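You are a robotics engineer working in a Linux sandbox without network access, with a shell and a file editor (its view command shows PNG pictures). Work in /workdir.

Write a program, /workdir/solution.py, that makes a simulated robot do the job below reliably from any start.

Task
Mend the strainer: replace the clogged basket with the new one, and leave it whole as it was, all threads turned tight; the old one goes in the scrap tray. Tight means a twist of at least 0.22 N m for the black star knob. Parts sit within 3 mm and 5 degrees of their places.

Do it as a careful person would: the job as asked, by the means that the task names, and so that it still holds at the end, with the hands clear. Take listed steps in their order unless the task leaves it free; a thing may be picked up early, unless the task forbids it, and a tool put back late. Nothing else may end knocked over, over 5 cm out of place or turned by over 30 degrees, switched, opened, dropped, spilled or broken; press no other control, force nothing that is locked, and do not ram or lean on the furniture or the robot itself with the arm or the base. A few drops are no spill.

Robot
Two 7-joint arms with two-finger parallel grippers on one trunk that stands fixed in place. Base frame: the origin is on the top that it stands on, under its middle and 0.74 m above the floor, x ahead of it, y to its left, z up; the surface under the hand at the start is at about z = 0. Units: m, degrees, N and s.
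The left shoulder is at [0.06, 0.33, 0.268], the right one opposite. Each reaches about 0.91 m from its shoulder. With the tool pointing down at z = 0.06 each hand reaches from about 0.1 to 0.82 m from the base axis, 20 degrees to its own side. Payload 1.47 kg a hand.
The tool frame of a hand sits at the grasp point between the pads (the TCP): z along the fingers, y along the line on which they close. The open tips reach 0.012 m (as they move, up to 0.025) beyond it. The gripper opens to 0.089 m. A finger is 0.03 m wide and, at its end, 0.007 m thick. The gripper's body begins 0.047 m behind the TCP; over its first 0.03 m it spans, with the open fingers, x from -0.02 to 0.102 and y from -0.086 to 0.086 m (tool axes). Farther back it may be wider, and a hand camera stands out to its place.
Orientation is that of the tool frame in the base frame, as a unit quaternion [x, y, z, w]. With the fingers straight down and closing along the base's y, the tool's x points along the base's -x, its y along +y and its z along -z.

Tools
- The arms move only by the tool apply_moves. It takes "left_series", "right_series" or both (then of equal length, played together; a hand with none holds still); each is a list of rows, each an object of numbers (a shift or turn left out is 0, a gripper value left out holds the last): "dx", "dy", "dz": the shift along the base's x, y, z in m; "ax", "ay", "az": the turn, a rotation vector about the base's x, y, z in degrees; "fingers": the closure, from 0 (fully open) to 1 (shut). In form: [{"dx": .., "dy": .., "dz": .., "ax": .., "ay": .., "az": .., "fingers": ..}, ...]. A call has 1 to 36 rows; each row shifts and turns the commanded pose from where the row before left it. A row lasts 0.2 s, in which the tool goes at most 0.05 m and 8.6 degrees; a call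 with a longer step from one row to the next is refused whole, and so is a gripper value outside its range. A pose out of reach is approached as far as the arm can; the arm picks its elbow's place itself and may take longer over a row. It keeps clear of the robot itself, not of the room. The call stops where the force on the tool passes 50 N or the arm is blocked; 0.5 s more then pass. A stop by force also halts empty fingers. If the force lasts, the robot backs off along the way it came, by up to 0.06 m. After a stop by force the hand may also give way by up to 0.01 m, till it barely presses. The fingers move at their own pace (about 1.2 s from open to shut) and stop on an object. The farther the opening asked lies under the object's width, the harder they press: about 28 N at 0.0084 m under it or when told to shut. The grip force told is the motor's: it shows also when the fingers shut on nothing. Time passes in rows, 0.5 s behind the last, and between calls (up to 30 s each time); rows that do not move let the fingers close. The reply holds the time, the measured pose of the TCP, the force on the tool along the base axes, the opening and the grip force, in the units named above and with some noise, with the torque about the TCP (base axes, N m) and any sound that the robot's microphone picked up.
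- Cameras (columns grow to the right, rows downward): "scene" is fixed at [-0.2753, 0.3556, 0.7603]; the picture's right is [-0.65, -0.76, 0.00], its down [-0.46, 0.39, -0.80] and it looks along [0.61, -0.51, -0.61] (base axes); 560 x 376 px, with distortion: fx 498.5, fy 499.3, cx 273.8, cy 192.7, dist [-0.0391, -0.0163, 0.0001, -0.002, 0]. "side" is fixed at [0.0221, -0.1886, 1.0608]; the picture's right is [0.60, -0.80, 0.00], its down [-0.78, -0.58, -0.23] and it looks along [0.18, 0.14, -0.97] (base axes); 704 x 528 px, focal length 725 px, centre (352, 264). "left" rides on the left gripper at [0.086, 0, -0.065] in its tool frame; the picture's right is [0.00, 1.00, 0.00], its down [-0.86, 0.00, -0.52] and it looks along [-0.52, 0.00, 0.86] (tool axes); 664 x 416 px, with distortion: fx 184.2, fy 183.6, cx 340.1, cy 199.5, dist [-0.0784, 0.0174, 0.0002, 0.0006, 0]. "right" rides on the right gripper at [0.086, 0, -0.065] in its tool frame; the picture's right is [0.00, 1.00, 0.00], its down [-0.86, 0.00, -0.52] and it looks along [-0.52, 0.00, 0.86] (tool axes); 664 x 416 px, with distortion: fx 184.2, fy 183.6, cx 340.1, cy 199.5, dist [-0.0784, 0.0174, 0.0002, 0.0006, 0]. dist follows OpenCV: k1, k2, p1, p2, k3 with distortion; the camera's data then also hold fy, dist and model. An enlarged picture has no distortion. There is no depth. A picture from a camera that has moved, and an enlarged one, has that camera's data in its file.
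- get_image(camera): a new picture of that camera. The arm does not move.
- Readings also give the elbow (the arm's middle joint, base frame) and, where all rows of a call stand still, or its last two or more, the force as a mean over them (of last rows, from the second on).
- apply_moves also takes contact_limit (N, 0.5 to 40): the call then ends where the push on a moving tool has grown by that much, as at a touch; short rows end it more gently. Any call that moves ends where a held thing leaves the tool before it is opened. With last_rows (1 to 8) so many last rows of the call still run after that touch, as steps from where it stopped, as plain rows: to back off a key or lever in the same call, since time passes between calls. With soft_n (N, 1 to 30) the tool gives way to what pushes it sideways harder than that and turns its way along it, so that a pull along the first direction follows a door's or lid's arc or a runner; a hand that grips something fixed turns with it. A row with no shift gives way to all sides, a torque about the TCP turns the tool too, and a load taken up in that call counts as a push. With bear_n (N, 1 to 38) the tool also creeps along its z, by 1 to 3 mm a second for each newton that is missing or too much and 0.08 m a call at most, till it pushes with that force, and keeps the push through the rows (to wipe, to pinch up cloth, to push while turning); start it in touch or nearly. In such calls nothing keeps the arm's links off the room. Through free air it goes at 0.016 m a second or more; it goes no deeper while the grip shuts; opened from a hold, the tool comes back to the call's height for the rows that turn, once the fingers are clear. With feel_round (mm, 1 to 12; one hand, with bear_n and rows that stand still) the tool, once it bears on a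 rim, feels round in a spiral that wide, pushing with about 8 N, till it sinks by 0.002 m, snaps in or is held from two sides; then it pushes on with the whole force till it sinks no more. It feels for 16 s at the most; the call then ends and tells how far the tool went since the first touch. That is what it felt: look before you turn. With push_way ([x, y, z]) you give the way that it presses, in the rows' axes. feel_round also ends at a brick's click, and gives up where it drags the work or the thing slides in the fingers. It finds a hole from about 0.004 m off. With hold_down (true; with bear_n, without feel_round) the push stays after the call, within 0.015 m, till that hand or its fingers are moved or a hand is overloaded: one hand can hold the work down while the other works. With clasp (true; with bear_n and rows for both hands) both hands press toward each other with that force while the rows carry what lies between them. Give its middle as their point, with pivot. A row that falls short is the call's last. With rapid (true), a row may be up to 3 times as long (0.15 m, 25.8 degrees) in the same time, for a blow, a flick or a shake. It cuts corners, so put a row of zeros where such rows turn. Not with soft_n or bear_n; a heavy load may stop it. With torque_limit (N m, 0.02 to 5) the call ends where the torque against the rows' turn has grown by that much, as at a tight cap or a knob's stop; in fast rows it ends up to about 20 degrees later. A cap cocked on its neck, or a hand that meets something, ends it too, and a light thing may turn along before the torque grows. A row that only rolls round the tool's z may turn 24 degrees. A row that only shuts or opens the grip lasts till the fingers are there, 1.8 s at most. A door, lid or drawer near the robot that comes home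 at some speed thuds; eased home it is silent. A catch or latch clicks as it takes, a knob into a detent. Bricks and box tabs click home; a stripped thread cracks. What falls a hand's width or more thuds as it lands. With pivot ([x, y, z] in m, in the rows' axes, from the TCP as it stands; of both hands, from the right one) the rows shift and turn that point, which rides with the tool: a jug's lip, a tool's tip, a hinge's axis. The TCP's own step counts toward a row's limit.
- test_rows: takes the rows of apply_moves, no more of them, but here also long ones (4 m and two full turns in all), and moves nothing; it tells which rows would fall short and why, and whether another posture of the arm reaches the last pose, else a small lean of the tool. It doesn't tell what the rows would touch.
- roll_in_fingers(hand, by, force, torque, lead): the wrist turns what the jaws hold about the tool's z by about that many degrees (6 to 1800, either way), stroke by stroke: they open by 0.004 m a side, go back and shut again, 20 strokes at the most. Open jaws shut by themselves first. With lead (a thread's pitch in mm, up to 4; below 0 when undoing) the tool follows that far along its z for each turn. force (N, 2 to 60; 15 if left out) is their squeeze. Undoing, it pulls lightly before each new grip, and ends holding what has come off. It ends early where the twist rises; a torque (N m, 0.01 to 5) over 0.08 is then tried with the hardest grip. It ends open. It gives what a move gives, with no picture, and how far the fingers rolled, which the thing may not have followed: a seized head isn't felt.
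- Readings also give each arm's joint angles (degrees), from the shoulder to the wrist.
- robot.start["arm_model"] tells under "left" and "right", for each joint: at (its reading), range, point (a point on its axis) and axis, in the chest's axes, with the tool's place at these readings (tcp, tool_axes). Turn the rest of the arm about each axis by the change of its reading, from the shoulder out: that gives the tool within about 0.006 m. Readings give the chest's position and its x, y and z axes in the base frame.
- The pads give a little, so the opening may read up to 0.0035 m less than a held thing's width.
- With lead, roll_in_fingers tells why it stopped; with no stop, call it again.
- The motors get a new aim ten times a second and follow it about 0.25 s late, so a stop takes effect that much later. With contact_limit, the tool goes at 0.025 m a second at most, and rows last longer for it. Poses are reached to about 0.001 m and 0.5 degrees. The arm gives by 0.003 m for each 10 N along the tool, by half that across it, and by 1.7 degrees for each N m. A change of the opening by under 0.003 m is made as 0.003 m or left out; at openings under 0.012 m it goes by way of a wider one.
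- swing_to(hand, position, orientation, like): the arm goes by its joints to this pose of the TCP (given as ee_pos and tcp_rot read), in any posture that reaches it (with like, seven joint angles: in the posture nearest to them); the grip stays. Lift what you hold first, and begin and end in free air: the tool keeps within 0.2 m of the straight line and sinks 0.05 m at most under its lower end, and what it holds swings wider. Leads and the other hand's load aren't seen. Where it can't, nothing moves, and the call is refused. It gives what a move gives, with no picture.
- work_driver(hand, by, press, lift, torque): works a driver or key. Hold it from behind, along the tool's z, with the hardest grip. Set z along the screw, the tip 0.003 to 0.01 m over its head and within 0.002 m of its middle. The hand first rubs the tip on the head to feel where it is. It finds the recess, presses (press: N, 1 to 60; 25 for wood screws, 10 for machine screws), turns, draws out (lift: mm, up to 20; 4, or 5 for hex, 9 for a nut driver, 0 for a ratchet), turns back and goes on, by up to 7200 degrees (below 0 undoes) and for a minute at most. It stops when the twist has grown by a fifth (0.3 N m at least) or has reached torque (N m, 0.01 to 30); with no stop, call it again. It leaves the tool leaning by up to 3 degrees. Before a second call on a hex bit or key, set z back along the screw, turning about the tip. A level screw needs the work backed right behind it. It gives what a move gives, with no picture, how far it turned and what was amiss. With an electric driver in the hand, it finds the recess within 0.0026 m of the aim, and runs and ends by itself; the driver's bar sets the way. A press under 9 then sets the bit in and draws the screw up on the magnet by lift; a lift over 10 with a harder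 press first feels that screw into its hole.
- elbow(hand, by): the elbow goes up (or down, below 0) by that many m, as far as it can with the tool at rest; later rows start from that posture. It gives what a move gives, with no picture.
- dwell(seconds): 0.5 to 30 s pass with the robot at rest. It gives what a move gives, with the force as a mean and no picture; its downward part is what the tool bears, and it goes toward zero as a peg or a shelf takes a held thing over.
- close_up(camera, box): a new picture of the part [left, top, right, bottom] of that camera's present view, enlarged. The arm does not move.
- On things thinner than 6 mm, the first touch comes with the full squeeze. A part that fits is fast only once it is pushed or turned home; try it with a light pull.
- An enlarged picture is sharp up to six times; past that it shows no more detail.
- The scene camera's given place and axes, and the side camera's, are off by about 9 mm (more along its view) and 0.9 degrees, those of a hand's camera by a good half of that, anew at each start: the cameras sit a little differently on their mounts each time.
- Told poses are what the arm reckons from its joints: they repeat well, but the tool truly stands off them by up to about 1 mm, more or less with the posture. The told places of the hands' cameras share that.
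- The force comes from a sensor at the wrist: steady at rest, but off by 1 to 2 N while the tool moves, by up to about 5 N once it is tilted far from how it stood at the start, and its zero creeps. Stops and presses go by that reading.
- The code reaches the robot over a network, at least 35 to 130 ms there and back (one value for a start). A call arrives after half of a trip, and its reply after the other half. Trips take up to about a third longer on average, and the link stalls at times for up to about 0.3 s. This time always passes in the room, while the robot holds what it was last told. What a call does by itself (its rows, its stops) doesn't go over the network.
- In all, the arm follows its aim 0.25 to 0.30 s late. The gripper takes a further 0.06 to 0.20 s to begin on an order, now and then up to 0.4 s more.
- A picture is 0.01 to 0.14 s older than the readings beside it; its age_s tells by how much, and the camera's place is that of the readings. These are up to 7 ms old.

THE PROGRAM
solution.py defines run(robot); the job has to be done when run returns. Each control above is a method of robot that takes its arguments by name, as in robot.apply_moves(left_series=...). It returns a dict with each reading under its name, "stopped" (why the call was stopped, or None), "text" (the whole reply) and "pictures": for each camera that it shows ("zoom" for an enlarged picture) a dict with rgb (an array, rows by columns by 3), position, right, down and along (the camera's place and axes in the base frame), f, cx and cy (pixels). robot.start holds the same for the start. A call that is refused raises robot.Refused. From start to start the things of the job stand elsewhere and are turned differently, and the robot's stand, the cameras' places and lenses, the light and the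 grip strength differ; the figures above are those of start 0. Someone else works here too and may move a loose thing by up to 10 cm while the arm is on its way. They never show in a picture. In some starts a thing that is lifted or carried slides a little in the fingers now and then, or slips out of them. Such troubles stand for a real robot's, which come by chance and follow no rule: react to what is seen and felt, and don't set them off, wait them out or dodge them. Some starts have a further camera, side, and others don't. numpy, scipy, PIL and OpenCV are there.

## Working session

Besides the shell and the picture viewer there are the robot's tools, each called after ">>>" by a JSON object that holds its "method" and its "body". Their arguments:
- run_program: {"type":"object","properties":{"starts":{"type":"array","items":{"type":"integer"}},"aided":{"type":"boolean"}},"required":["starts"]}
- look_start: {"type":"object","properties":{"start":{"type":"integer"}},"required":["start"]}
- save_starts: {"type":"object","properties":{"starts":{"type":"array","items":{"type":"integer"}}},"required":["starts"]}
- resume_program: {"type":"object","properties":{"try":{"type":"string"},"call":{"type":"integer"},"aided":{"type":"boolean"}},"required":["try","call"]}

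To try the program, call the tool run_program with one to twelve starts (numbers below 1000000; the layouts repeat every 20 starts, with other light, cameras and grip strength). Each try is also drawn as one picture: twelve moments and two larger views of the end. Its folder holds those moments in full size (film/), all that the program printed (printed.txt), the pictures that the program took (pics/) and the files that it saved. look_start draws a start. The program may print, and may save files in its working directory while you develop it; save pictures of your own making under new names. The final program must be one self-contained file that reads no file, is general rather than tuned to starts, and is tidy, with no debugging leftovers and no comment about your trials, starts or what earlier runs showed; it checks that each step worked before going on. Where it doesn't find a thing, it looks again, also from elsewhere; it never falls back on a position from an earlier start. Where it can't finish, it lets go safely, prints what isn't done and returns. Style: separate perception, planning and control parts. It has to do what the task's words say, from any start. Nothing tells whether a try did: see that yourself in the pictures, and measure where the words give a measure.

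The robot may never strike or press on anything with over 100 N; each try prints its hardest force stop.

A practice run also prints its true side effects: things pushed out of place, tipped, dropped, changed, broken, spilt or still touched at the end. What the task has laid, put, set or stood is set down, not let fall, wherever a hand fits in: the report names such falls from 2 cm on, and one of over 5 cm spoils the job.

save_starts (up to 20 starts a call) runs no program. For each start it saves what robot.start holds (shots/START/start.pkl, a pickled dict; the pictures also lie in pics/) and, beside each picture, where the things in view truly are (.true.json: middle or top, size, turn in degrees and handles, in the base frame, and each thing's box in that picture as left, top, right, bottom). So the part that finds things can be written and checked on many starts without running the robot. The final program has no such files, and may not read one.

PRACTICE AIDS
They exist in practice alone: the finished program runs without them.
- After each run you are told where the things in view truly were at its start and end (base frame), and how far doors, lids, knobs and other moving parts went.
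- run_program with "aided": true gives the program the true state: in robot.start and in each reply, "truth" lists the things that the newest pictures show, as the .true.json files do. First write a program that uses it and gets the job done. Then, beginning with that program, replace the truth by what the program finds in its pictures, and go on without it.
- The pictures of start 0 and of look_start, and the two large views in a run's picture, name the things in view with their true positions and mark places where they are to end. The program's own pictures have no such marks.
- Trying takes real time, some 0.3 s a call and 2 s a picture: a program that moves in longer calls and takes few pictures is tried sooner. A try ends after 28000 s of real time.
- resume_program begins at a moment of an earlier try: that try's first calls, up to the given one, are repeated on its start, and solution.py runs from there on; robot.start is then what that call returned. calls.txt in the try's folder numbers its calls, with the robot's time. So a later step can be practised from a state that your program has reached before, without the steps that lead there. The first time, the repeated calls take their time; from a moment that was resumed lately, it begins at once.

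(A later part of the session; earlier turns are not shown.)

```bash
cd /workdir && cat src/3_planning.py
```

```text
# ----------------------------------------------------------------------------------------------
# Planning: grips, places and routes. Choices are lists of (cost, tool pose), the cheapest first.
# ----------------------------------------------------------------------------------------------

FLANGE, WRIST_OFFSET, UPPER_ARM, FOREARM, LINK_RADIUS = 0.247, 0.076, 0.298, 0.351, 0.06
TRUNK_FRONT = 0.1
TWIST_RANGE = 160
LEAN_RANGE = (-30, 60)
LEANS = (0, -15, 15, -30, 30, 45, 60)
SELF_RIGHTING = 20
ALL_YAWS = np.arange(0, 360, 15)
HEADROOM = 0.025
LOOKOUT_HEIGHT, SWING_HEIGHT = 0.30, 0.42
IMPOSSIBLE = 100
REGRIP_COST, DRAG_COST, NOVELTY_COST = 2.5, 2.0, 2.0
DRAG_LIFT = 0.003
WORST_CROWDING = 14


def cheapest_first(choices):
    return sorted((choice for choice in choices if choice[0] < IMPOSSIBLE), key=lambda choice: choice[0])


def least_cost(choices):
    return choices[0][0] if choices else IMPOSSIBLE


def effort(start, end):
    """A small cost that favours the nearer of two choices that are otherwise alike."""
    return level_distance(start.p, end.p) + np.linalg.norm(turn_between(start.R, end.R)) / 400


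def handiest(start, choices):
    """The choices' tool poses, in the order of their cost with the effort of getting there."""
    return [tool for _, tool in sorted(choices, key=lambda choice: choice[0] + effort(start, choice[1]))]


def kinship(one, other):
    """The cost of turning the hand as it was turned at a bump, or only of closing along the same line."""
    angle, parallel = np.linalg.norm(turn_between(one, other)), abs(one[:, 1] @ other[:, 1])
    return 2 * ramp(angle, 70, 20) + 3 * ramp(parallel, 0.7, 0.95)


def novelty(holds, tool):
    """The cost of holding a part otherwise than before at that place, so that it goes back as it came off."""
    turns = [abs(wrap(old.yaw - tool.yaw)) for old in holds if level_distance(old.p, tool.p) < 0.02]
    return NOVELTY_COST * (min(turns, default=0) > 7)


@cache
def hand_points(gap):
    """Points on the outside of the hand (tool frame); the first eight are the finger tips."""
    tip, both = finger_tip(gap), np.array([-1, 1])
    return np.vstack([lattice(0.012 * both, [*gap / 2 * both, *(gap / 2 + 0.008) * both], [tip]),
                      lattice(0.018 * both, (gap / 2 + 0.035) * both, [tip - 0.035]),
                      lattice(0.02 * both, steps(0.084, 0.021), [-0.047]),
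                      lattice([0.05, 0.075, 0.1], 0.02 * both, [-0.047]),
                      lattice([0.1], 0.02 * both, [-0.09]),
                      *[0.045 * CIRCLE[::4] - back * UP for back in (0.09, 0.14, 0.19, 0.24)]])


@cache
def outline_points(kind):
    edges = shape_of(kind).edges[:, :3]
    outline = np.unique(np.round(edges / 0.012), axis=0, return_index=True)[1]
    return edges[outline[::1 + len(outline) // 60]]


def loaded_points(part, held):
    return np.vstack([hand_points(opening_for(part.grip_width)), held(outline_points(part.kind))])


def arm_points(shoulder, positions, rotation):
    """For each TCP position, points under the arm's links, and how far the wrist is from the shoulder."""
    axis = rotation[:, 2]
    flange = positions - FLANGE * axis - shoulder
    wrist = flange - WRIST_OFFSET * unit(flange - (flange @ axis)[:, None] * axis)
    stretch = np.linalg.norm(wrist, axis=1, keepdims=True)
    along = np.clip((UPPER_ARM ** 2 - FOREARM ** 2 + stretch ** 2) / (2 * stretch), -UPPER_ARM, UPPER_ARM)
    way = unit(wrist)
    elbow = along * way + np.sqrt(UPPER_ARM ** 2 - along ** 2) * unit(UP - way[:, 2:] * way)
    links = [0.7 * elbow] + [elbow + share * (wrist - elbow) for share in np.linspace(0, 1, 8)]
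    return np.stack(links, axis=1) + shoulder - LINK_RADIUS * UP, stretch[:, 0]


@cache
def robot_body(side):
    """The trunk, this arm's pedestal and the other arm at rest."""
    return [(Shape(drum(0.03, 0, 0.6, ANY)), Pose())] + [
        (Shape(drum(*((0.06, 0, 0.33) if name == side else (0.11, 0, 1.0)), ANY)), Pose(shoulder * (1 - UP)))
        for name, shoulder in SHOULDERS.items()]


def home_pose(side):
    return tool_pose(SHOULDERS[side] * [1, 0.9, 0] + [0.27, 0, SWING_HEIGHT], 0)


def unwinding_pose(side):
    """A high pose with the upper arm upright, where the shoulder can turn without moving the hand."""
    return home_pose(side).shifted(0.18 * toward(0))


def contorted(side, tool, joints, elbow):
    """Whether the arm has left the posture that the plans count on: wrist bent down, elbow high."""
    planned = arm_points(SHOULDERS[side], tool.p[None], tool.R)[0][0, 1] + LINK_RADIUS * UP
    return joints[5] < 0 or elbow[2] < planned[2] - 0.06


def swing_starts(side, tool):
    """High poses from which the arm may swing home by its joints."""
    home, above = home_pose(side).p, tool.at_height(SWING_HEIGHT).p
    return [(0, tool_pose(place, yaw, lean)) for place in (home, above, (home + above) / 2)
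            for yaw, lean in ((0, 0), (tool.yaw, 0), (tool.yaw, tool.lean))]


def standing(pose):
    return pose.tilt < 20


def lying(pose):
    return 20 <= pose.tilt <= 160


def grip_width(part, pose):
    return part.grip_width if standing(pose) or part is BAR else 2 * part.radius


def opening_for(width):
    return min(round(width + 0.025, 3), FULL_GAP)


def open_gap(part, pose):
    return opening_for(grip_width(part, pose))


def grip_pose(part, pose, yaw, lean=0):
    """The tool pose that has the part between the pads, with the tips clear of what it rests on."""
    rotation = tool_pose(0 * UP, yaw, lean).R
    height, depth = (part.grip, PAD_MIDDLE) if standing(pose) else (part.waist, PAD_MIDDLE / 2)
    tool = Pose(pose(height * UP) - depth * rotation[:, 2], rotation)
    floor = pose(shape_of(part.kind).edges[:, :3])[:, 2].min() + part.ledge * standing(pose)
    return tool.raised(max(0, floor + 0.002 - tool(hand_points(grip_width(part, pose))[:8])[:, 2].min()))


def upright_lean(held):
    """The lean of the tool at which the held part is upright."""
    return np.degrees(np.arctan2(held.axis[0], -held.axis[2]))


def way_to_set_down(part, held):
    """The tool's lean, and the part's tilt thereafter, for the most upright way in which it stays."""
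    wanted = upright_lean(held)
    for tilt in (0, *FALLEN_TILTS.get(part.kind, ())):
        lean = wanted - np.sign(wanted) * tilt
        if abs(lean - np.clip(lean, *LEAN_RANGE)) < SELF_RIGHTING:
            break
    return np.clip(lean, *LEAN_RANGE), tilt


def squared_in_hand(part, pose, tool):
    """The part's pose in the tool frame once the fingers have shut on it and centred it."""
    held, height = tool.inverse() @ pose, part.grip if standing(pose) else part.waist
    return Pose(held(height * UP) * [1, 0, 1], tool_pose(0 * UP, 0, upright_lean(held)).R.T) @ Pose(-height * UP)


def seat_yaws(part, site):
    """The tool's yaws over the strainer: along the bar, or with the hand between the studs."""
    return site.yaw + (np.array([0, 180]) if part is BAR else np.arange(45, 360, 90))


def grip_yaws(part, pose):
    if lying(pose):
        return heading(pose.axis) + np.array([0, 180])
    return ALL_YAWS if part.kind in ROUND_KINDS else pose.yaw + np.arange(0, 360, 180 if part is BAR else 60)


def grip_options(part, pose, yaws, leans):
    """The grips on a part; those with which a fallen one can be set upright come cheaper."""
    for yaw, lean in product(yaws, leans):
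        tool = grip_pose(part, pose, yaw, lean)
        held = tool.inverse() @ pose
        final_lean, tilt = way_to_set_down(part, held)
        yield abs(lean) / 40 + (abs(upright_lean(held) - final_lean) + tilt) / 20, tool


def spare_holds(part, pose):
    """Other ways to pinch a lying part, towards its ends or end to end: (tool pose, width)."""
    yaws, points = grip_yaws(part, pose), pose(shape_of(part.kind).edges[:, :3])
    tools = [grip_pose(part, pose, yaw).shifted(offset * toward(yaw)) for yaw in yaws for offset in steps(0.072, 0.018)]
    for tool in tools + [grip_pose(part, pose, yaw + 90, lean) for yaw in yaws for lean in LEANS]:
        x, y, _ = tool.inverse()(points).T
        middle, whole = y[np.abs(x) < 0.008], y[np.abs(x) < 0.018]
        if len(middle) and np.ptp(whole) < min(np.ptp(middle) + 0.003, FULL_GAP - 0.012):
            yield tool.shifted(tool.R[:, 1] * (whole.max() + whole.min()) / 2), np.ptp(whole)


class Planner:
    """Weighs the poses and routes of one arm among the obstacles."""
    MARGINS = {0.005: 3.0, 0.02: 1.0, 0.04: 0.3}

    def __init__(self, ground, things, side):
        self.ground, self.side, self.shoulder = ground, side, SHOULDERS[side]
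        self.top = np.maximum(ground.height, ground.relief(things))
        solid = np.maximum(self.top, ground.relief(robot_body(side)))
        self.maps = [(self.grown(solid, margin), weight) for margin, weight in self.MARGINS.items()]

    def grown(self, heights, margin):
        size = 2 * round(margin / self.ground.CELL) + 1
        return cv2.dilate(heights, cv2.getStructuringElement(cv2.MORPH_ELLIPSE, (size, size)))

    def azimuth(self, position):
        return heading((position - self.shoulder).T)

    def strain(self, positions, rotation, links, stretch):
        """For each TCP position, the cost of nearing the arm's limits, the other arm or the room behind."""
        elbow, wrist = links[:, 1], links[:, -1]
        hinge = unit(np.cross(UP, wrist - self.shoulder))
        bend = np.degrees(np.arctan2(np.sum(np.cross(wrist - elbow, rotation[:, 2]) * hinge, axis=1),
                                     (wrist - elbow) @ rotation[:, 2]))
        elbow_back = np.sum((self.shoulder - elbow) * np.cross(hinge, UP), axis=1)
        other_shoulder = self.shoulder * [1, -1, 1]
        apart = np.linalg.norm((positions - FLANGE * rotation[:, 2] - other_shoulder)[:, :2], axis=1)
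        twist = np.abs(wrap(heading(rotation[:, 0]) - self.azimuth(positions)))
        return (2 * ramp(stretch, 0.59, 0.645) ** 2 + 8 * ramp(stretch, 0.22, 0.1) + 4 * ramp(bend, 35, 10)
                + 10 * ramp(elbow_back, 0.15, 0.2) + 8 * ramp(apart, 0.23, 0.195) + twist / 500
                + IMPOSSIBLE * ((stretch > 0.642) | (twist > TWIST_RANGE)))

    def costs(self, positions, rotation, points):
        """For each TCP position, the cost of crowding the obstacles, of strain, and of repeating a bump."""
        links, stretch = arm_points(self.shoulder, positions, rotation)
        body = np.concatenate([positions[:, None] + points @ rotation.T, links], axis=1)
        cells = self.ground.cells(body)
        crowding = sum(weight * np.sqrt(ramp(heights[cells] - body[..., 2], 0.001, 0.02).sum(axis=1))
                       for heights, weight in self.maps)
        repeats = sum((np.linalg.norm(positions - bump.p, axis=1) < 0.025) * kinship(bump.R, rotation)
                      for bump in self.ground.bumps)
        return (crowding + IMPOSSIBLE * (crowding > WORST_CROWDING) + repeats
                + self.strain(positions, rotation, links, stretch))

    def cost(self, tool, points):
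        return self.costs(tool.p[None], tool.R, points)[0]

    def grips(self, part, pose, yaws, leans):
        hand = hand_points(open_gap(part, pose))
        options = grip_options(part, pose, yaws, leans)
        return cheapest_first((cost + self.cost(tool, hand), tool) for cost, tool in options)

    def access(self, part, places):
        """The cost of gripping the part from straight above, if it stood at each of the places."""
        tools, hand = [grip_pose(part, Pose(), yaw) for yaw in ALL_YAWS[::2]], hand_points(open_gap(part, Pose()))
        return np.min([self.costs(places + tool.p, tool.R, hand) for tool in tools], axis=0).clip(0, WORST_CROWDING)

    def drags(self, part, pose):
        """Ways to draw a part to where it can be gripped, with the cost of that: (cost, tool pose, width, shift)."""
        shifts = np.array([length * toward(angle) for length in (0.03, 0.06, 0.1) for angle in range(0, 360, 30)])
        grips = np.min([cost + self.costs(tool.p + shifts, tool.R, hand_points(open_gap(part, pose)))
                        for cost, tool in grip_options(part, pose, grip_yaws(part, pose), LEANS)], axis=0)
        choices = []
        for tool, width in spare_holds(part, pose):
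            hand = hand_points(opening_for(width))
            moving = np.vstack([hand, (tool.inverse() @ pose)(outline_points(part.kind))])
            way = sum(self.costs(tool.p + DRAG_LIFT * UP + shifts * k / 3, tool.R, moving) for k in (1, 2, 3)) / 6
            total = self.cost(tool, hand) + abs(tool.lean) / 40 + way + 5 * np.linalg.norm(shifts, axis=1) + grips
            choices.append((total.min(), tool, width, shifts[total.argmin()]))
        return cheapest_first(choices)

    def placings(self, part, held, places, costs, yaws):
        """The tool poses that set the held part down at the places: upright, or ready to be set so."""
        (lean, tilt), points, choices = way_to_set_down(part, held), loaded_points(part, held), []
        for yaw in yaws:
            rotation = tool_pose(0 * UP, yaw, lean).R
            rest = resting(shape_of(part.kind), rotation @ held.R)
            positions = places + rest.p - rotation @ held.p
            total = costs + self.costs(positions, rotation, points)
            if tilt:
                again = grip_pose(part, rest, heading(rest.axis), LEAN_RANGE[0])
                total += np.minimum(self.costs(places + again.p, again.R, hand_points(FULL_GAP)), WORST_CROWDING)
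            choices += [(total[i], Pose(positions[i], rotation)) for i in np.argsort(total)[:1]]
        return cheapest_first(choices)

    def room(self, places):
        """How far the bare table reaches round each place."""
        return ndimage.distance_transform_edt(self.top < 0.01)[self.ground.cells(places)] * self.ground.CELL

    def lookouts(self, point, twist):
        """Tool poses from which the camera looks down on the point, as nearly as the arm gets there."""
        offsets = lattice(steps(0.36, 0.04), steps(0.36, 0.04), [0])
        positions = np.array([point[0], point[1], LOOKOUT_HEIGHT]) + offsets
        unseen = self.grown(self.ground.height, 0.02) > self.ground.LEVELS[-1]
        points, choices = hand_points(FULL_GAP), []
        for extra in (0, -30, 30):
            rotation = tool_pose(0 * UP, self.azimuth(point) + twist + extra).R
            over_unseen = unseen[self.ground.cells(positions[:, None] + points @ rotation.T)].any(axis=1)
            total = self.costs(positions, rotation, points) + 25 * np.linalg.norm(offsets, axis=1) + 8 * over_unseen
            choices += [(total[i] + abs(extra) / 60, Pose(positions[i], rotation)) for i in np.argsort(total)[:40:8]]
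        return cheapest_first(choices)

    def strokes(self, knob, pose):
        """The spans of yaw through which the hand can turn a knob: (cost, lowest yaw, span)."""
        azimuth = self.azimuth(pose.p)
        yaws = azimuth + wrap(pose.yaw - azimuth, 60) + steps(180, 10)
        costs = np.array([self.cost(grip_pose(knob, pose, yaw), hand_points(open_gap(knob, pose)))
                          + IMPOSSIBLE * (abs(yaw - azimuth) > TWIST_RANGE) for yaw in yaws])
        return cheapest_first((costs[i:i + 1 + span // 10].max() + (240 - span) / 80, yaws[i], span)
                              for span in (240, 180, 120) for i in range(0, len(yaws) - span // 10, 6))

    def routes(self, start, end, points):
        """Ways to a clear height over the end, each of them a lift and a flight that keeps low.

        A leaning hand comes upright for a long twist.
        """
        first, last = (np.array([self.azimuth(tool.p), level_distance(tool.p, self.shoulder),
                                 wrap(tool.yaw - self.azimuth(tool.p)), tool.lean]) for tool in (start, end))
        count = 2 + int(level_distance(start.p, end.p) / 0.02 + np.abs(last - first)[2:].max() / 8)
        even = np.linspace(0, 1, count)
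        early, late = np.clip(2 * even, 0, 1), np.clip(2 * even - 1, 0, 1)
        heights, choices = self.grown(self.top, 0.025), []
        for travel, turning, penalty in ((even, even, 0), (late, early, 0.5), (early, late, 0.5)):
            values = first + (last - first) * np.column_stack([travel, travel, turning, turning])
            values[:, 3] *= 1 - ramp(abs(last[2] - first[2]), 45, 100) * ramp(np.abs(turning - 0.5), 0.5, 0.2)
            poses = [tool_pose(self.shoulder * (1 - UP) + radius * toward(azimuth), azimuth + twist, lean)
                     for azimuth, radius, twist, lean in values]
            needs = np.array([(heights[self.ground.cells(body)] - body[:, 2]).max() + HEADROOM
                              for body in (pose(points) for pose in poses)])
            needs = np.maximum(needs, start.p[2] + even * min(end.p[2] - start.p[2], 0))
            needs[-1] = max(needs[-1], end.p[2])
            apart = np.abs(np.subtract.outer(np.arange(count), np.arange(count)))
            levels = (needs - 0.03 * np.maximum(apart - 1, 0)).max(axis=1)
            flight = [pose.at_height(level) for pose, level in zip(poses, levels)]
            cost = penalty + 10 * levels.mean() + max(self.cost(pose, points) % IMPOSSIBLE for pose in flight)
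            choices.append((cost, [[start.at_height(levels[0])], [*flight, end.at_height(needs[-1])]]))
        return [legs for _, legs in cheapest_first(choices)]


class Goal:
    """Where a part is to be set down and by which hands.

    The tool may lean by max_lean for it, and the part may touch down too early by slack.
    """
    sides, yaws, max_lean, slack = tuple(SHOULDERS), ALL_YAWS, 180, 0.012

    def __init__(self, scene, part):
        self.scene, self.part, self.misses, self.stopovers = scene, part, 0, []

    @property
    def regrip_cost(self):
        return REGRIP_COST * (1 + len(self.stopovers))

    def obstacles(self):
        return self.scene.things(self.part)

    def note_miss(self, tool, place):
        self.misses += 1
        self.scene.ground.bumps.append(tool)

    def wants_new_grip(self):
        """After two misses with one grip, the part is better set down and taken anew."""
        wanted = self.misses >= 2
        self.misses *= not wanted
        return wanted

    def placings(self, side, held):
        if side not in self.sides or abs(upright_lean(held)) > self.max_lean:
            return []
        planner = Planner(self.scene.ground, self.obstacles(), side)
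        return planner.placings(self.part, held, *self.places(planner), self.yaws)

    def prospects(self):
        """The cost of setting the part down, for each hand and lean that it may be taken with."""
        return {(side, lean): abs(lean) / 40 + least_cost(self.placings(
            side, grip_pose(self.part, Pose(), 0, lean).inverse())) for side in SHOULDERS for lean in LEANS}

    def direct_placings(self, side, held):
        """The placings that are no worse than taking the part anew in another way."""
        limit = min(self.prospects().values()) + self.regrip_cost
        return cheapest_first((cost + novelty(self.scene.holds[self.part], tool), tool)
                              for cost, tool in self.placings(side, held) if cost < limit)


class SeatGoal(Goal):
    max_lean, slack = 12, 0.0025

    def __init__(self, scene, part, side):
        super().__init__(scene, part)
        self.sides, self.yaws, self.place = (side,), seat_yaws(part, scene.site), scene.seat(part).p

    def obstacles(self):
        return self.scene.things(self.part, strainer=False)

    def places(self, planner):
        return self.place[None], np.zeros(1)

    def reached(self):
        return self.part in self.scene.felt_home and self.scene.seated(self.part)


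class StudGoal(SeatGoal):
    """A knob goes on where the thread begins, with the wrist wound up for the first stroke."""
    max_lean = 3

    def __init__(self, scene, knob, side, yaw):
        super().__init__(scene, knob, side)
        self.yaws, self.place[2] = [yaw], THREAD_START


class TrayGoal(Goal):
    max_lean = 50

    def places(self, planner):
        offsets = lattice(steps(0.03, 0.015), steps(0.02, 0.01), [TRAY_FLOOR])
        return self.scene.poses[TRAY](offsets), 20 * np.linalg.norm(offsets, axis=1)

    def obstacles(self):
        return self.scene.things(self.part, TRAY)

    def reached(self):
        middle = self.scene.poses[self.part](self.part.height / 2 * UP)
        return self.scene.over_tray(middle, -0.015) and middle[2] < TRAY_SIZE[2] + 0.01


class TableGoal(Goal):
    """A free place near the strainer, from which these hands can take the part again."""

    def __init__(self, scene, part, takers, tried=()):
        super().__init__(scene, part)
        self.takers, self.tried = takers, tried

    def places(self, planner):
        places = self.scene.site(lattice(steps(0.36, 0.02), steps(0.36, 0.02), [0]))
        room = planner.room(places) - min(self.part.radius, 0.06)
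        distance = np.linalg.norm(places - self.scene.seat(self.part).p * (1 - UP), axis=1)
        barred = self.scene.over_tray(places) | (places[:, 0] < TRUNK_FRONT)
        costs = 6 * distance + 6 * ramp(room, 0.06, 0) ** 2 + IMPOSSIBLE * barred
        for side in self.takers:
            reach = np.linalg.norm((places - SHOULDERS[side])[:, :2], axis=1)
            costs += 3 * ramp(reach, 0.58, 0.70) + 3 * ramp(reach, 0.32, 0.22)
        for place in self.tried:
            costs += 3 * ramp(np.linalg.norm(places - place, axis=1), 0.12, 0.04)
        best = np.argsort(costs)[:300]
        takers = [Planner(self.scene.ground, self.obstacles(), side) for side in self.takers]
        return places[best], costs[best] + sum(taker.access(self.part, places[best]) for taker in takers)

    def note_miss(self, tool, place):
        self.scene.ground.block(Shape(drum(self.part.radius, 0, 0.04, ANY)), Pose(place))

    def prospects(self):
        return dict.fromkeys(product(SHOULDERS, LEANS), 0)

    def direct_placings(self, side, held):
        return self.placings(side, held)

    def reached(self):
        return not self.scene.on_strainer(self.part)


def choose_grips(scene, part, goal, sides, busy_side):
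    """The hand to take the part with, and its grips, with a view to where the part has to go."""
    pose, mounted = scene.poses[part], scene.on_strainer(part)
    prospects = goal.prospects()
    by_regrip = min(prospects.values()) + goal.regrip_cost
    yaws, leans = (seat_yaws(part, scene.site), [0]) if mounted else (grip_yaws(part, pose), LEANS)
    choices = {}
    for side in sides:
        planner = Planner(scene.ground, scene.things(part, strainer=not mounted), side)
        choices[side] = cheapest_first(
            (cost + (side != busy_side) + novelty(scene.holds[part], tool)
             + min(prospects[side, round(tool.lean)], by_regrip) * standing(pose), tool)
            for cost, tool in planner.grips(part, pose, yaws, leans))
    side = min(sides, key=lambda name: least_cost(choices[name]))
    return side, choices[side]


def choose_drags(scene, part, busy_side):
    """The ways to draw a part clear that beat gripping it where it is: (cost, side, tool pose, width, shift)."""
    pose = scene.poses[part]
    if scene.on_strainer(part) or not (lying(pose) or part is BAR):
        return []
    planners = [Planner(scene.ground, scene.things(part), side) for side in SHOULDERS]
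    at_once = min(least_cost(planner.grips(part, pose, grip_yaws(part, pose), LEANS)) for planner in planners)
    return cheapest_first((cost + (planner.side != busy_side), planner.side, *drag) for planner in planners
                          for cost, *drag in planner.drags(part, pose) if cost + DRAG_COST < at_once)


def choose_main_side(scene):
    """The hand that works on the strainer."""
    def cost(side):
        planner = Planner(scene.ground, scene.things(strainer=False), side)
        total = sum(least_cost(planner.strokes(knob, scene.seat(knob))) for knob in KNOBS)
        total += least_cost(planner.grips(OLD_BASKET, scene.seat(OLD_BASKET), seat_yaws(OLD_BASKET, scene.site), [0]))
        for part in {NEW_BASKET, TRAY} & set(scene.poses):
            planner = Planner(scene.ground, scene.things(part), side)
            total += min(least_cost(planner.grips(NEW_BASKET, scene.poses[part], ALL_YAWS, [0])), REGRIP_COST)
        return total

    return min(SHOULDERS, key=cost)


def search_lookouts(centre):
    """(point, twist) for a search that begins at the centre and widens."""
    return [(centre, twist) for twist in (0, 130, -130)] + [
        (centre + 0.25 * toward(angle), twist) for angle in range(0, 360, 90) for twist in (-80, 80)]
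```

```bash
cd /workdir && cat src/4_control.py src/2e_measure.py; cat dev/t4.py; cat dev/hooks.py
```

```text
# ----------------------------------------------------------------------------------------------
# Control: one arm with its gripper and camera
# ----------------------------------------------------------------------------------------------

MAX_ROWS = 36
FREE_STEP, CARRY_STEP, FEEL_STEP = 0.03, 0.02, 0.004
TURN_STEP, ROLL_STEP = 8.2, 24
ROLLING_GAP = 0.046
FREE_FORCE, MAX_KNOCKS = 16, 2
HOME_JOINTS = [0, -20, 0, 120, 0, 80, 0]
STILL = {}


def rows_along(poses, step, turn_step=TURN_STEP):
    """Rows that lead through the poses at an even pace."""
    changes = np.array([np.r_[b.p - a.p, turn_between(a.R, b.R)] for a, b in zip(poses, poses[1:])])
    spans = np.linalg.norm(changes.reshape(-1, 2, 3) / [[step], [turn_step]], axis=2).max(axis=1)
    ends = np.cumsum(spans + 1e-9)
    rows, before = [], poses[0]
    for mark in np.linspace(0, ends[-1], int(ends[-1]) + 2)[1:]:
        i = min(np.searchsorted(ends, mark), len(ends) - 1)
        change = changes[i] * (1 - (ends[i] - mark) / (spans[i] + 1e-9))
        pose = Pose(poses[i].p + change[:3], turn(change[3:]) @ poses[i].R)
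        values = np.r_[pose.p - before.p, turn_between(before.R, pose.R)]
        rows.append(dict(zip(('dx', 'dy', 'dz', 'ax', 'ay', 'az'), values.tolist())))
        before = pose
    return rows


def roll_rows(angle, rise=0.0):
    count = max(1, int(np.ceil(abs(angle) / ROLL_STEP)))
    return [{'az': float(angle / count), 'dz': float(rise / count)}] * count


def fingers_row(gap):
    return {'fingers': float(np.clip(1 - gap / FULL_GAP, 0, 1))}


class Arm:
    def __init__(self, robot, side):
        self.robot, self.side, self.reply = robot, side, robot.start
        self.lens, self.calibrated = Lens(), False
        self.first_view = self.as_view(robot.start['pictures'][side])
        self.load = self.held = None
        self.knocks = 0

    def reading(self, name):
        return np.array(self.reply[f'{self.side}_{name}'], float)

    @property
    def tool(self):
        return Pose(self.reading('ee_pos'), Rotation.from_quat(self.reading('tcp_rot')).as_matrix())

    @property
    def gap(self):
        return float(self.reading('finger_gap'))

    @property
    def contorted(self):
        return contorted(self.side, self.tool, self.reading('joint angles'), self.reading('elbow'))

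    def as_view(self, picture):
        return View(picture, self.lens, self.tool, self.gap)

    def view(self):
        return self.as_view(self.robot.get_image(camera=self.side)['pictures'][self.side])

    def zoom(self, points, margin):
        """An enlarged picture of the points with a margin (m) round them."""
        sample = self.first_view
        pixels = sample.project(points, self.tool @ sample.tool.inverse() @ sample.camera)
        low, high = np.clip(pixels.min(axis=0), 0, sample.size), np.clip(pixels.max(axis=0), 0, sample.size)
        pad = margin * sample.focal[0] / np.linalg.norm(points.mean(axis=0) - self.tool(0.08 * toward(0) - 0.06 * UP))
        half = sample.size / 2 * np.clip(((high - low + 2 * pad) / sample.size).max(), 1 / 6, 1)
        middle = np.clip((low + high) / 2, half, sample.size - half)
        box = np.rint(np.r_[middle - half, middle + half]).astype(int).tolist()
        return self.as_view(self.robot.close_up(camera=self.side, box=box)['pictures']['zoom'])

    def play(self, rows, **limits):
        """Runs the rows, and tells whether one of the limits given ended them."""
        for first in range(0, len(rows), MAX_ROWS):
            self.reply = self.robot.apply_moves(**{f'{self.side}_series': rows[first:first + MAX_ROWS]}, **limits)
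            stop = self.reply['stopped'] or ''
            if self.load and ('left the tool' in stop or self.gap < 0.005):
                raise Lost(self.load)
            if limits and stop:
                return True
            self.knocks += 'passed its limit' in stop
            if stop and self.knocks > MAX_KNOCKS:
                raise Trouble('the hand keeps running into something')
            if stop or 'out of reach' in self.reply['text']:
                raise Halted(stop or 'a pose was out of reach')
        return False

    def reaches(self, poses):
        """Whether the arm could go through these poses."""
        rows = next(rows for rows in (rows_along([self.tool, *poses], 0.03 * k, 12 * k) for k in range(1, 20))
                    if len(rows) <= MAX_ROWS)
        try:
            return 'would fall short' not in self.robot.test_rows(**{f'{self.side}_series': rows})['text']
        except self.robot.Refused:
            return False

    def follow(self, legs, gap=None):
        """Goes through each list of poses in turn; the fingers take up the gap after the first."""
        rows, start = [], self.tool
        for leg in legs:
            rows += rows_along([start, *leg], CARRY_STEP if self.load else FREE_STEP)
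            rows.append(STILL if gap is None else fingers_row(gap))
            start = leg[-1]
        self.play(rows)
        for _ in range(2):
            tool = self.tool
            if np.linalg.norm(self.reading('wrist_force')) > FREE_FORCE:
                raise Halted('the hand met something on its way')
            if np.linalg.norm(start.p - tool.p) > 4e-4 or np.linalg.norm(turn_between(tool.R, start.R)) > 0.3:
                self.play(rows_along([tool, start], CARRY_STEP))

    def feel_to(self, pose, force):
        """Goes slowly to the pose, and tells whether a touch ended the move."""
        return self.play(rows_along([self.tool, pose], FEEL_STEP), contact_limit=force)

    def feel_round(self):
        """Bears lightly on the rim that the load has met, and circles till it sinks in."""
        self.play([STILL, STILL], bear_n=6, feel_round=2.5)

    def set_gap(self, gap):
        self.play([fingers_row(gap)])

    def regrip(self, angle, position):
        """Lets go of a knob, rolls back round it by the angle and grips it again at the position."""
        pose = tool_pose(position, self.tool.yaw + angle)
        self.play([fingers_row(ROLLING_GAP), *roll_rows(angle)])
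        self.play([*rows_along([self.tool, pose], FEEL_STEP), STILL, fingers_row(0)])

    def release(self, gap):
        self.load = self.held = None
        self.set_gap(gap)

    def swing(self, pose, joints):
        """Goes by the joints; if the robot finds no way, it is asked again."""
        for _ in range(4):
            with suppress(self.robot.Refused):
                self.reply = self.robot.swing_to(hand=self.side, position=pose.p.tolist(), like=joints,
                                                 orientation=Rotation.from_matrix(pose.R).as_quat().tolist())
                return
        raise NoWay(f'the {self.side} arm found no way to swing')

    def swing_home(self):
        self.swing(home_pose(self.side), HOME_JOINTS)

    def unwind(self):
        """Raises the elbow and winds the shoulder back, leaving the hand where it is."""
        self.reply = self.robot.elbow(hand=self.side, by=0.2)
        self.swing(self.tool, HOME_JOINTS)

    def swing_to_rest(self):
        """Stands the arm upright over its shoulder, out of the other's way."""
        self.swing(tool_pose(SHOULDERS[self.side] + [0.111, 0, 0.897], 0, 155), [0, -10, 0, 35, 0, 0, 0])


# ----------------------------------------------------------------------------------------------
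# Perception: measuring a thing from near by
# ----------------------------------------------------------------------------------------------

HINTED, GLIMPSED, SEEN, PLAIN = 0.2, 0.27, 0.4, 0.5
FIT_SPANS = (0.003, 0.002, 0.0015, 0.001, 0.001)
PROPPED_TILTS = (15, 40, 65, 90, 115, 140, 165)
DARK_MOUTH, SMOOTH_FLOOR = 0.33, 0.026


def fitted(shape, pose, views, frame, doubts, others):
    """The likeness and the pose after a fit in which the thing may shift and turn in a frame."""
    def moved(change):
        return nudged(frame, change) @ frame.inverse() @ pose

    change = fit_edges(shape, views, lambda values, view: (moved(values), view.camera), np.array(doubts),
                       FIT_SPANS, others)
    views = [view.coarse(frame.p, 0.0005) for view in views]
    return best_of(shape, moved(change), views, NO_SHIFT, others, 300)


def measure_resting(kind, pose, views, others, reach, askew=False):
    """The likeness and the true pose of a thing that lies about as posed; if asked, it may sit askew."""
    shape = shape_of(kind)
    frame = Pose(pose(shape.middle))
    level = pose.tilt < 5 or pose.tilt > 175
    yaws = [0] if level and kind in ROUND_KINDS else steps(30 if level else 12, 6)
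    coarse = [view.coarse(frame.p, search_resolution(shape) * 0.7) for view in views]
    pose = best_fit(best_shift(shape, frame @ upright(0 * UP, yaw) @ frame.inverse() @ pose, coarse, reach, others)
                    for yaw in yaws)[1]
    shifts = lattice(steps(reach, 0.0008), steps(reach, 0.0008), [0])
    pose = best_of(shape, pose, [view.coarse(frame.p, 0.0008) for view in views], shifts, others, 400)[1]
    rise, tilt = (0.003, 6) if askew else (3e-4, 0.01) if level else (0.001, 4)
    return fitted(shape, pose, views, Pose(pose(shape.middle)), [0.004, 0.004, rise, tilt, tilt, 6], others)


def hidden(kind, pose, view, others):
    """Whether too little of a thing's outline would be in sight to judge by."""
    return len(edge_samples(shape_of(kind), pose, view, others, 100)[0]) < 33


def overlaps(shape, pose, others):
    """Whether the shape would take up room that other things are known to fill."""
    points = pose(shape.faces[spread(shape.faces[:, 7], 100)[0], :3])
    return any(other.contains(place.inverse()(points)).mean() > 0.12 for other, place in others)


def outlined(shape, pose, views, others):
    """Whether the shape's edges show in every direction; a straight rim mimics them in one alone."""
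    weakest = []
    for view in views:
        agreement, directions = edge_agreement(shape, pose, view.coarse(pose.p, 0.0005), NO_SHIFT, others, 300)
        weights = np.maximum(directions @ CIRCLE[::3, :2].T, 0)
        weakest.append((agreement[0] @ weights / (weights.sum(axis=0) + 1)).min())
    return np.mean(weakest) > 0.02


def boss_end_on(fit, views, others):
    """A lying bell fits nearly as well either way round, so its boss alone decides."""
    body, boss = (Shape(solid) for solid in shape_of('bell').solids)
    reverse = measure_resting('bell', fit[1] @ Pose(0.088 * UP, turn([0, 180, 0])), views, others, 0.012)
    views = [view.coarse(fit[1].p, 0.0008) for view in views]
    return max(fit, reverse, key=lambda way: best_shift(boss, way[1], views, 0.006, [(body, way[1]), *others])[0])


def likeliest_rest(kind, tilts, spot, reach, views, others, askew=False):
    """The likeness and the pose of a thing that rests at one of these tilts within reach of a spot on its floor.

    Of poses that fit alike, the one that accounts for more of the edges is taken.
    """
    shape = shape_of(kind)

    def merit(fit):
        return (fit[0] - 0.25) * sum(shape.apparent_length(fit[1].inverse()(view.camera.p)) for view in views)

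    coarse = [view.coarse(spot, search_resolution(shape) * 0.7) for view in views]
    found = [best_shift(shape, pose.shifted(spot), coarse, reach, others) for pose in rests(kind, tilts)]
    found = [fit for fit in found if not overlaps(shape, fit[1], others)]
    fits = [measure_resting(kind, pose, views, others, shape.reach / 4, askew) for pose in distinct(shape, found, 5)]
    fits = [fit for fit in fits if outlined(shape, fit[1], views, others) and not overlaps(shape, fit[1], others)]
    return max(fits, key=merit, default=(0, Pose(spot)))


def identify(kind, spot, reach, views, others):
    """The likeness and the pose of a thing near a spot: standing, lying or, if that fits far better, propped up."""
    shape = shape_of(kind)
    fit = likeliest_rest(kind, (0, *FALLEN_TILTS.get(kind, ())), spot, reach, views, others)
    if HINTED < fit[0] < PLAIN:
        spot = fit[1](shape.middle) * (1 - UP) + spot * UP
        tilts = PROPPED_TILTS[:2] if kind == 'bar' else PROPPED_TILTS
        propped = likeliest_rest(kind, tilts, spot, shape.reach / 2, views, others, askew=True)
        if propped[0] > max(fit[0] + 0.13, SEEN):
            fit = propped
    return (fit[0], boss_end_on(fit, views, others)[1]) if kind == 'bell' and fit[1].tilt > 45 else fit


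def identify_seated(kind, seat, views, others):
    """The likeness and the pose of a part that has fallen back into its seat, or has lodged on it."""
    fits = [measure_resting(kind, seat, views, others, 0.002)]
    if fits[0][0] < PLAIN:
        fits += [measure_resting(kind, seat.raised(height), views, others, 0.012, askew=True)
                 for height in (0, 0.007, 0.014, 0.024)]
    if best_fit(fits)[0] < SEEN and kind != 'bar':
        fits += [likeliest_rest(kind, PROPPED_TILTS, seat.p + height * UP, 0.03, views, others, askew=True)
                 for height in (0.002, 0.012)]
    return best_fit(fits)


def measure_held(kind, held, view, others):
    """The likeness and the true pose (tool frame) of a thing that may have slid in the fingers.

    Of the poses that fit about equally well, the one that has slid and tipped the least is taken.
    """
    shape, tool = shape_of(kind), view.tool
    frame = tool @ Pose([0, 0, PAD_MIDDLE])
    coarse = view.coarse(tool.p, 0.0007)
    slides = lattice([0], [0], np.arange(-min(shape.reach, 0.03), 0.008, 0.0007))
    fits = []
    for pitches, shifts, spare, weight in (([0], NO_SHIFT, 1, 1.0), ([0], slides, 1, 0.95),
                                           (steps(18, 3), slides, 6, 0.85)):
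        trials = []
        for pitch, spin in product(pitches, steps(30, 10)[1:] if kind == 'knob' else [0]):
            pose = frame @ Pose(R=turn([0, pitch, 0])) @ frame.inverse() @ tool @ held @ upright(0 * UP, spin)
            scores = likeness(shape, pose, coarse, shifts, others, 160) * (1 - abs(pitch) / 150)
            trials.append((scores.max(), pose.shifted(shifts[scores.argmax()])))
        doubts = [0.001, 5e-4, 0.002, 0.3, 0.4 * spare, 3 if kind == 'knob' else 0.5]
        score, pose = fitted(shape, best_fit(trials)[1], [view], frame, doubts, others)
        fits.append((weight * score, score, tool.inverse() @ pose))
    return best_fit(fits)[1:]


def hollowness(end, view, others):
    """Above 0 where a basket's end looks open, below 0 where it looks closed, and 0 where it can't be seen.

    The mouth of a lying basket is dark; that of a standing one shows the edge of its floor.
    """
    spots = lattice(steps(0.017, 0.001), steps(0.017, 0.001), [0])
    spots = spots[np.linalg.norm(spots, axis=1) < 0.017]
    spots = spots[view.shows(end(spots), others)]
    if len(spots) < 450 or end.axis @ unit(view.camera.p - end.p) < 0.25:
        return 0.0
    view = view.coarse(end.p, 0.0005)
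    pixels = view.project(end(spots))
    if end.tilt > 45:
        return DARK_MOUTH - np.percentile(view.read(view.shades.max(axis=2), pixels), 15)
    tones = view.read(view.tones.mean(axis=2), pixels)
    shading = np.column_stack([spots[:, 0] ** i * spots[:, 1] ** j for i in range(3) for j in range(3 - i)])
    return np.std(tones - shading @ np.linalg.lstsq(shading, tones, rcond=None)[0]) - SMOOTH_FLOOR


class Scene:
    """What is known of the workplace: the strainer's site, the parts' poses and the ground.

    felt_home has the parts that the hand has felt go all the way down into their seats,
    and holds has the tool poses in which each part was taken or let go.
    """

    def __init__(self, site):
        self.ground = None
        self.poses, self.felt_home, self.holds = {}, set(), defaultdict(list)
        self.set_site(site)

    def set_site(self, site):
        self.site = site
        self.poses.update({part: self.seat(part) for part in (OLD_BASKET, PLUG, BELL, BAR, *KNOBS)})

    def seat(self, part):
        return self.site @ Pose(part.seat)

    def seated(self, part):
        pose, seat = self.poses[part], self.seat(part)
        return level_distance(pose.p, seat.p) < 0.0045 and abs(pose.p[2] - seat.p[2]) < 0.0025 and pose.tilt < 4

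    def on_strainer(self, part):
        x, y, z = self.site.inverse()(self.poses[part].p)
        return abs(x) < 0.1 and abs(y) < 0.06 and z > 0.025 and self.poses[part].tilt < 20

    def showing(self):
        """The parts that are to be seen on the strainer."""
        mounted = [part for part in self.poses if self.on_strainer(part)]
        return tuple(part for part in mounted if BELL not in mounted or part in (BELL, BAR, *KNOBS))

    def things(self, *but, strainer=True):
        """(shape, pose) pairs of all that is known, but for these parts."""
        parts = [part for part in self.poses if part not in but and (strainer or not self.on_strainer(part))]
        return [(strainer_shape(()), self.site)] * strainer + [
            (shape_of('tray walls' if part is TRAY else part.kind), self.poses[part]) for part in parts]

    def over_tray(self, points, margin=0.0):
        offsets = np.abs(self.poses[TRAY].inverse()(points)[..., :2])
        return np.all(offsets < np.array(TRAY_SIZE[:2]) / 2 + margin, axis=-1)

    def hiding_places(self):
        """(spot, reach) for the floors other than the table's on which a part may have landed."""
        return [(self.site(BASE_SIZE[2] * UP), BASE_SIZE[0] / 2)] + [
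            (pose(TRAY_FLOOR * UP), TRAY_SIZE[0] / 2) for part, pose in self.poses.items() if part is TRAY]
exec(open('/workdir/dev/sd.py').read())
for f in files('0[23]*','m_*_seat'):
    try: d,sc,part,V,T=load(f)
    except Exception: continue
    t=time.process_time()
    s,pose=identify_seated(part.kind,Pose(*d['pose']),V,sc.things(part))
    e=np.linalg.norm(pose(part.height/2*UP)-T['centre'])*1000 if T else -1
    print(tag(f),part.kind,f'{s:.2f} tilt {pose.tilt:.0f} err {e:.0f}',T and T['tilt'],f'{time.process_time()-t:.0f}s',flush=True)


# ---- dev hooks (not in the final file) ----
import time as _time, pickle as _pickle, traceback as _tb
np.set_printoptions(precision=4, suppress=True, linewidth=220)
_LOG = open('log.txt', 'w'); _S = dict(n=0, t=0, truth=[], robot=None, depth=0)
def _log(*a): print(f"{_S['n']:4d} {_S['t']:6.1f}", ' ' * _S['depth'], *a, file=_LOG, flush=True)
_NAMES = {'knob': 'knob', 'bar': 'clamp bar', 'bell': 'bell', 'plug': 'plug', 'old basket': 'clogged', 'new basket': 'new basket', 'tray': 'tray'}
class _Spy:
    def __init__(s, r): s._r = r; s.start = r.start; s.Refused = r.Refused
    def __getattr__(s, name):
        def call(**k):
            _S['n'] += 1
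            try: r = getattr(s._r, name)(**k)
            except s._r.Refused as e: _log('REFUSED', name, str(e)[:200]); raise
            if r.get('clock') is not None: _S['t'] = r['clock']
            if 'truth' in r and r.get('pictures'): _S['truth'] = r['truth']
            ex = [l for l in r['text'].split('\n') if any(w in l for w in ('out of reach', 'fall short', 'sound', 'heard'))]
            if r.get('stopped') or ex: _log('  .', name, (r.get('stopped') or '')[:110], '|', ' / '.join(ex)[:170])
            return r
        return call
def _err(kind, pose):
    L = [t for t in _S['truth'] if _NAMES[kind] in t['name'] and 'centre' in t]
    if not L: return ''
    h = {'knob': .022, 'bar': .012, 'bell': .108, 'plug': .035, 'tray': .04}.get(kind, .072); c = pose(h / 2 * UP)
    t = min(L, key=lambda t: np.linalg.norm(c - t['centre']))
    return f"err {((c - t['centre']) * 1000).round(1)} ttilt {t['tilt']}"
def _ps(p): return f'{p.p} yaw {p.yaw:.0f} tilt {p.tilt:.0f}'
def _wrapf(name, after):
    f = globals()[name]
    def g(*a, **k):
        t = _time.process_time(); r = f(*a, **k); after(r, _time.process_time() - t, *a, **k); return r
    globals()[name] = g
def _vs(view):
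    pic, lens, tool, gap = view.source
    return dict(pic=pic, mount=(lens.mount.p, lens.mount.R), table=lens.table_colour, tool=(tool.p, tool.R), gap=gap)
def _save(tag, kind, pose, views, **more):
    w = _S['w']; sc = w.scene
    _pickle.dump(dict(kind=kind, pose=(pose.p, pose.R), views=[_vs(v) for v in views], truth=_S['truth'], site=(sc.site.p, sc.site.R), part=_S.get('part'),
        ground=(sc.ground.height * 500).astype(np.uint8), poses={p.name: (q.p, q.R) for p, q in sc.poses.items()}, load=w.arm.load and w.arm.load.name, **more), open(f"m_{_S['n']}_{tag}.pkl", 'wb'))
_wi = Worker.__init__
def _init(s, robot): _wi(s, robot); _S['w'] = s
Worker.__init__ = _init
_itw = Worker.in_the_way
def _in_the_way(s, part): _S['part'] = part.name; return _itw(s, part)
Worker.in_the_way = _in_the_way
def _a_rest(r, dt, kind, pose, views, others, *a, **k):
    if _S.get('quiet'): return
    _log('  rest', kind, f'{r[0]:.2f}', _ps(r[1]), _err(kind, r[1]))
    if r[0] < .45: _save('rest', kind, pose, views)
def _a_held(r, dt, kind, held, view, others):
    _log('  held', kind, f'{r[0]:.2f}', 'moved', ((r[1].p - held.p) * 1000).round(1), f'lean {upright_lean(r[1]):.1f}', _err(kind, view.tool @ r[1]))
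    if r[0] < .33: _save('held', kind, held, [view])
_wrapf('measure_resting', _a_rest); _wrapf('measure_held', _a_held)
_idf, _ids = identify, identify_seated
def identify(kind, spot, reach, views, others):
    t = _time.process_time(); _S['quiet'] = 1; r = _idf(kind, spot, reach, views, others); _S['quiet'] = 0
    _log('  identify', kind, f'{_time.process_time() - t:.0f}s', f'{r[0]:.2f}', _ps(r[1]), _err(kind, r[1])); _save('id', kind, Pose(spot), views, reach=reach); return r
def identify_seated(kind, seat, views, others):
    _S['quiet'] = 1; r = _ids(kind, seat, views, others); _S['quiet'] = 0
    _log('  seated', kind, f'{r[0]:.2f}', _ps(r[1]), _err(kind, r[1])); _save('seat', kind, seat, views); return r
def _a_new(r, dt, view, ground, known, centre, reach):
    _log('  new', [p[:2].round(3).tolist() for p in r[:3]], 'truth', [(t['centre'], t['tilt']) for t in _S['truth'] if _NAMES[{p.name: p for p in (*KNOBS, BAR, BELL, PLUG, OLD_BASKET, NEW_BASKET, TRAY)}[_S['part']].kind] in t['name'] and 'centre' in t])
    _save('new', '', Pose(centre), [view])
_wrapf('newcomers', _a_new)
_wrapf('candidates', lambda r, dt, kind, *a, **k: _log('  cand', kind, f'{dt:.1f}s', [(round(float(s), 2), p.p[:2].round(3).tolist(), round(p.tilt)) for s, p in r[:3]]))
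_wrapf('calibrate', lambda r, dt, views, *a: _log('  calib', f'{r[0]:.2f}', _ps(r[1]), (views[0].lens.mount.p * 1000).round(1), _err('bar', r[1].raised(.152))))
_wrapf('choose_drags', lambda r, dt, *a: r and _log('  drags', f'{dt:.1f}s', [(round(float(c), 1), s, round(t.yaw), round(t.lean), round(float(w), 3), d[:2].round(2).tolist()) for c, s, t, w, d in r[:2]]))
_wrapf('choose_main_side', lambda r, dt, *a: _log('  main', r))
_wrapf('choose_grips', lambda r, dt, *a: _log('  grips', r[0], f'{dt:.1f}s', [(round(float(c), 1), round(t.yaw), round(t.lean)) for c, t in r[1][:3]]))
def _wrapm(cls, name, after=None, before=True):
    f = getattr(cls, name)
    def g(self, *a, **k):
        if before: _log(name, *[getattr(x, 'name', type(x).__name__ if isinstance(x, Goal) else x) for x in a if isinstance(x, (Part, Goal, str))])
        _S['depth'] += 1
        try: r = f(self, *a, **k)
        except (Setback, Trouble) as e:
            if not hasattr(e, 'told'): e.told = 1; _log('!!', type(e).__name__, str(e)[:150])
            raise
        finally: _S['depth'] -= 1
        if after: after(self, r, *a, **k)
        return r
    setattr(cls, name, g)
for _n in ('take_off', 'scrap', 'put_on', 'make_tight', 'search', 'fetch', 'set_down', 'unscrew', 'run_down', 'withdraw', 'let_go', 'calibrate', 'go_home'): _wrapm(Worker, _n)
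def _post(a):
    j = a.reading('joint angles'); t = a.tool; d = a.reading('elbow')[2] - arm_points(SHOULDERS[a.side], t.p[None], t.R)[0][0, 1, 2] - .06
    return f'j {j[2]:.0f} {j[4]:.0f} {j[5]:.0f} e {d * 100:.0f}'
_wrapm(Arm, 'feel_round', lambda s, r: _log('  spiral', s.tool.p), False)
_wrapm(Worker, 'fly', lambda s, r, ch, *a, **k: _log('  at', s.arm.side, s.arm.tool.p, f'yaw {s.arm.tool.yaw:.0f} lean {s.arm.tool.lean:.0f}', 'NONE' if r is None else f'cost {[c for c, t in ch if t is r][0]:.1f}', _post(s.arm)), False)
_wrapm(Worker, 'take', lambda s, r, *a: _log('  gap', s.arm.gap), False)
_wrapm(Worker, 'take_knob', lambda s, r, k, *a, **kw: _log('  stroke', np.round(s.strokes[k])), False)
_wrapm(Arm, 'feel_to', lambda s, r, pose, f: _log('  felt', r, 'dz', round((s.tool.p[2] - pose.p[2]) * 1000, 1), s.reading('wrist_force')), False)
def _a_play(s, r, rows, **k):
    if any(abs(x.get('az', 0)) > 10 or x.get('az') in (-4, -8) or x.get('dz') == .003 for x in rows) and not any('ax' in x for x in rows):
        _log('   ~', s.tool.p, f'{s.tool.yaw:.0f}', s.gap, s.reading('wrist_force'), s.reading('torque'))
_wrapm(Arm, 'play', _a_play, False)
def _a_map(s, r):
    G = s.scene.ground; im = cv2.applyColorMap((np.minimum(G.height / .28, 1) * 255).astype(np.uint8), cv2.COLORMAP_JET); im[G.height == 0] = 200; im[G.relief(s.scene.things()) > 0] = 0
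    cv2.imwrite('ground.png', im[::-1, ::-1])
_wrapm(Worker, 'map_table', _a_map, False)
_run = run
def run(robot):
    try: _run(_Spy(robot))
    except Exception as e: _log(_tb.format_exc()); print("CRASH", repr(e)[:100])
    finally: _log('END')
_wrapf('hollowness', lambda r, dt, end, view, others: (_log('  hollow', f'{r:.3f}', 'facing', round(float(end.axis @ unit(view.camera.p - end.p)), 2)), _save('end', '', end, [view])))
```

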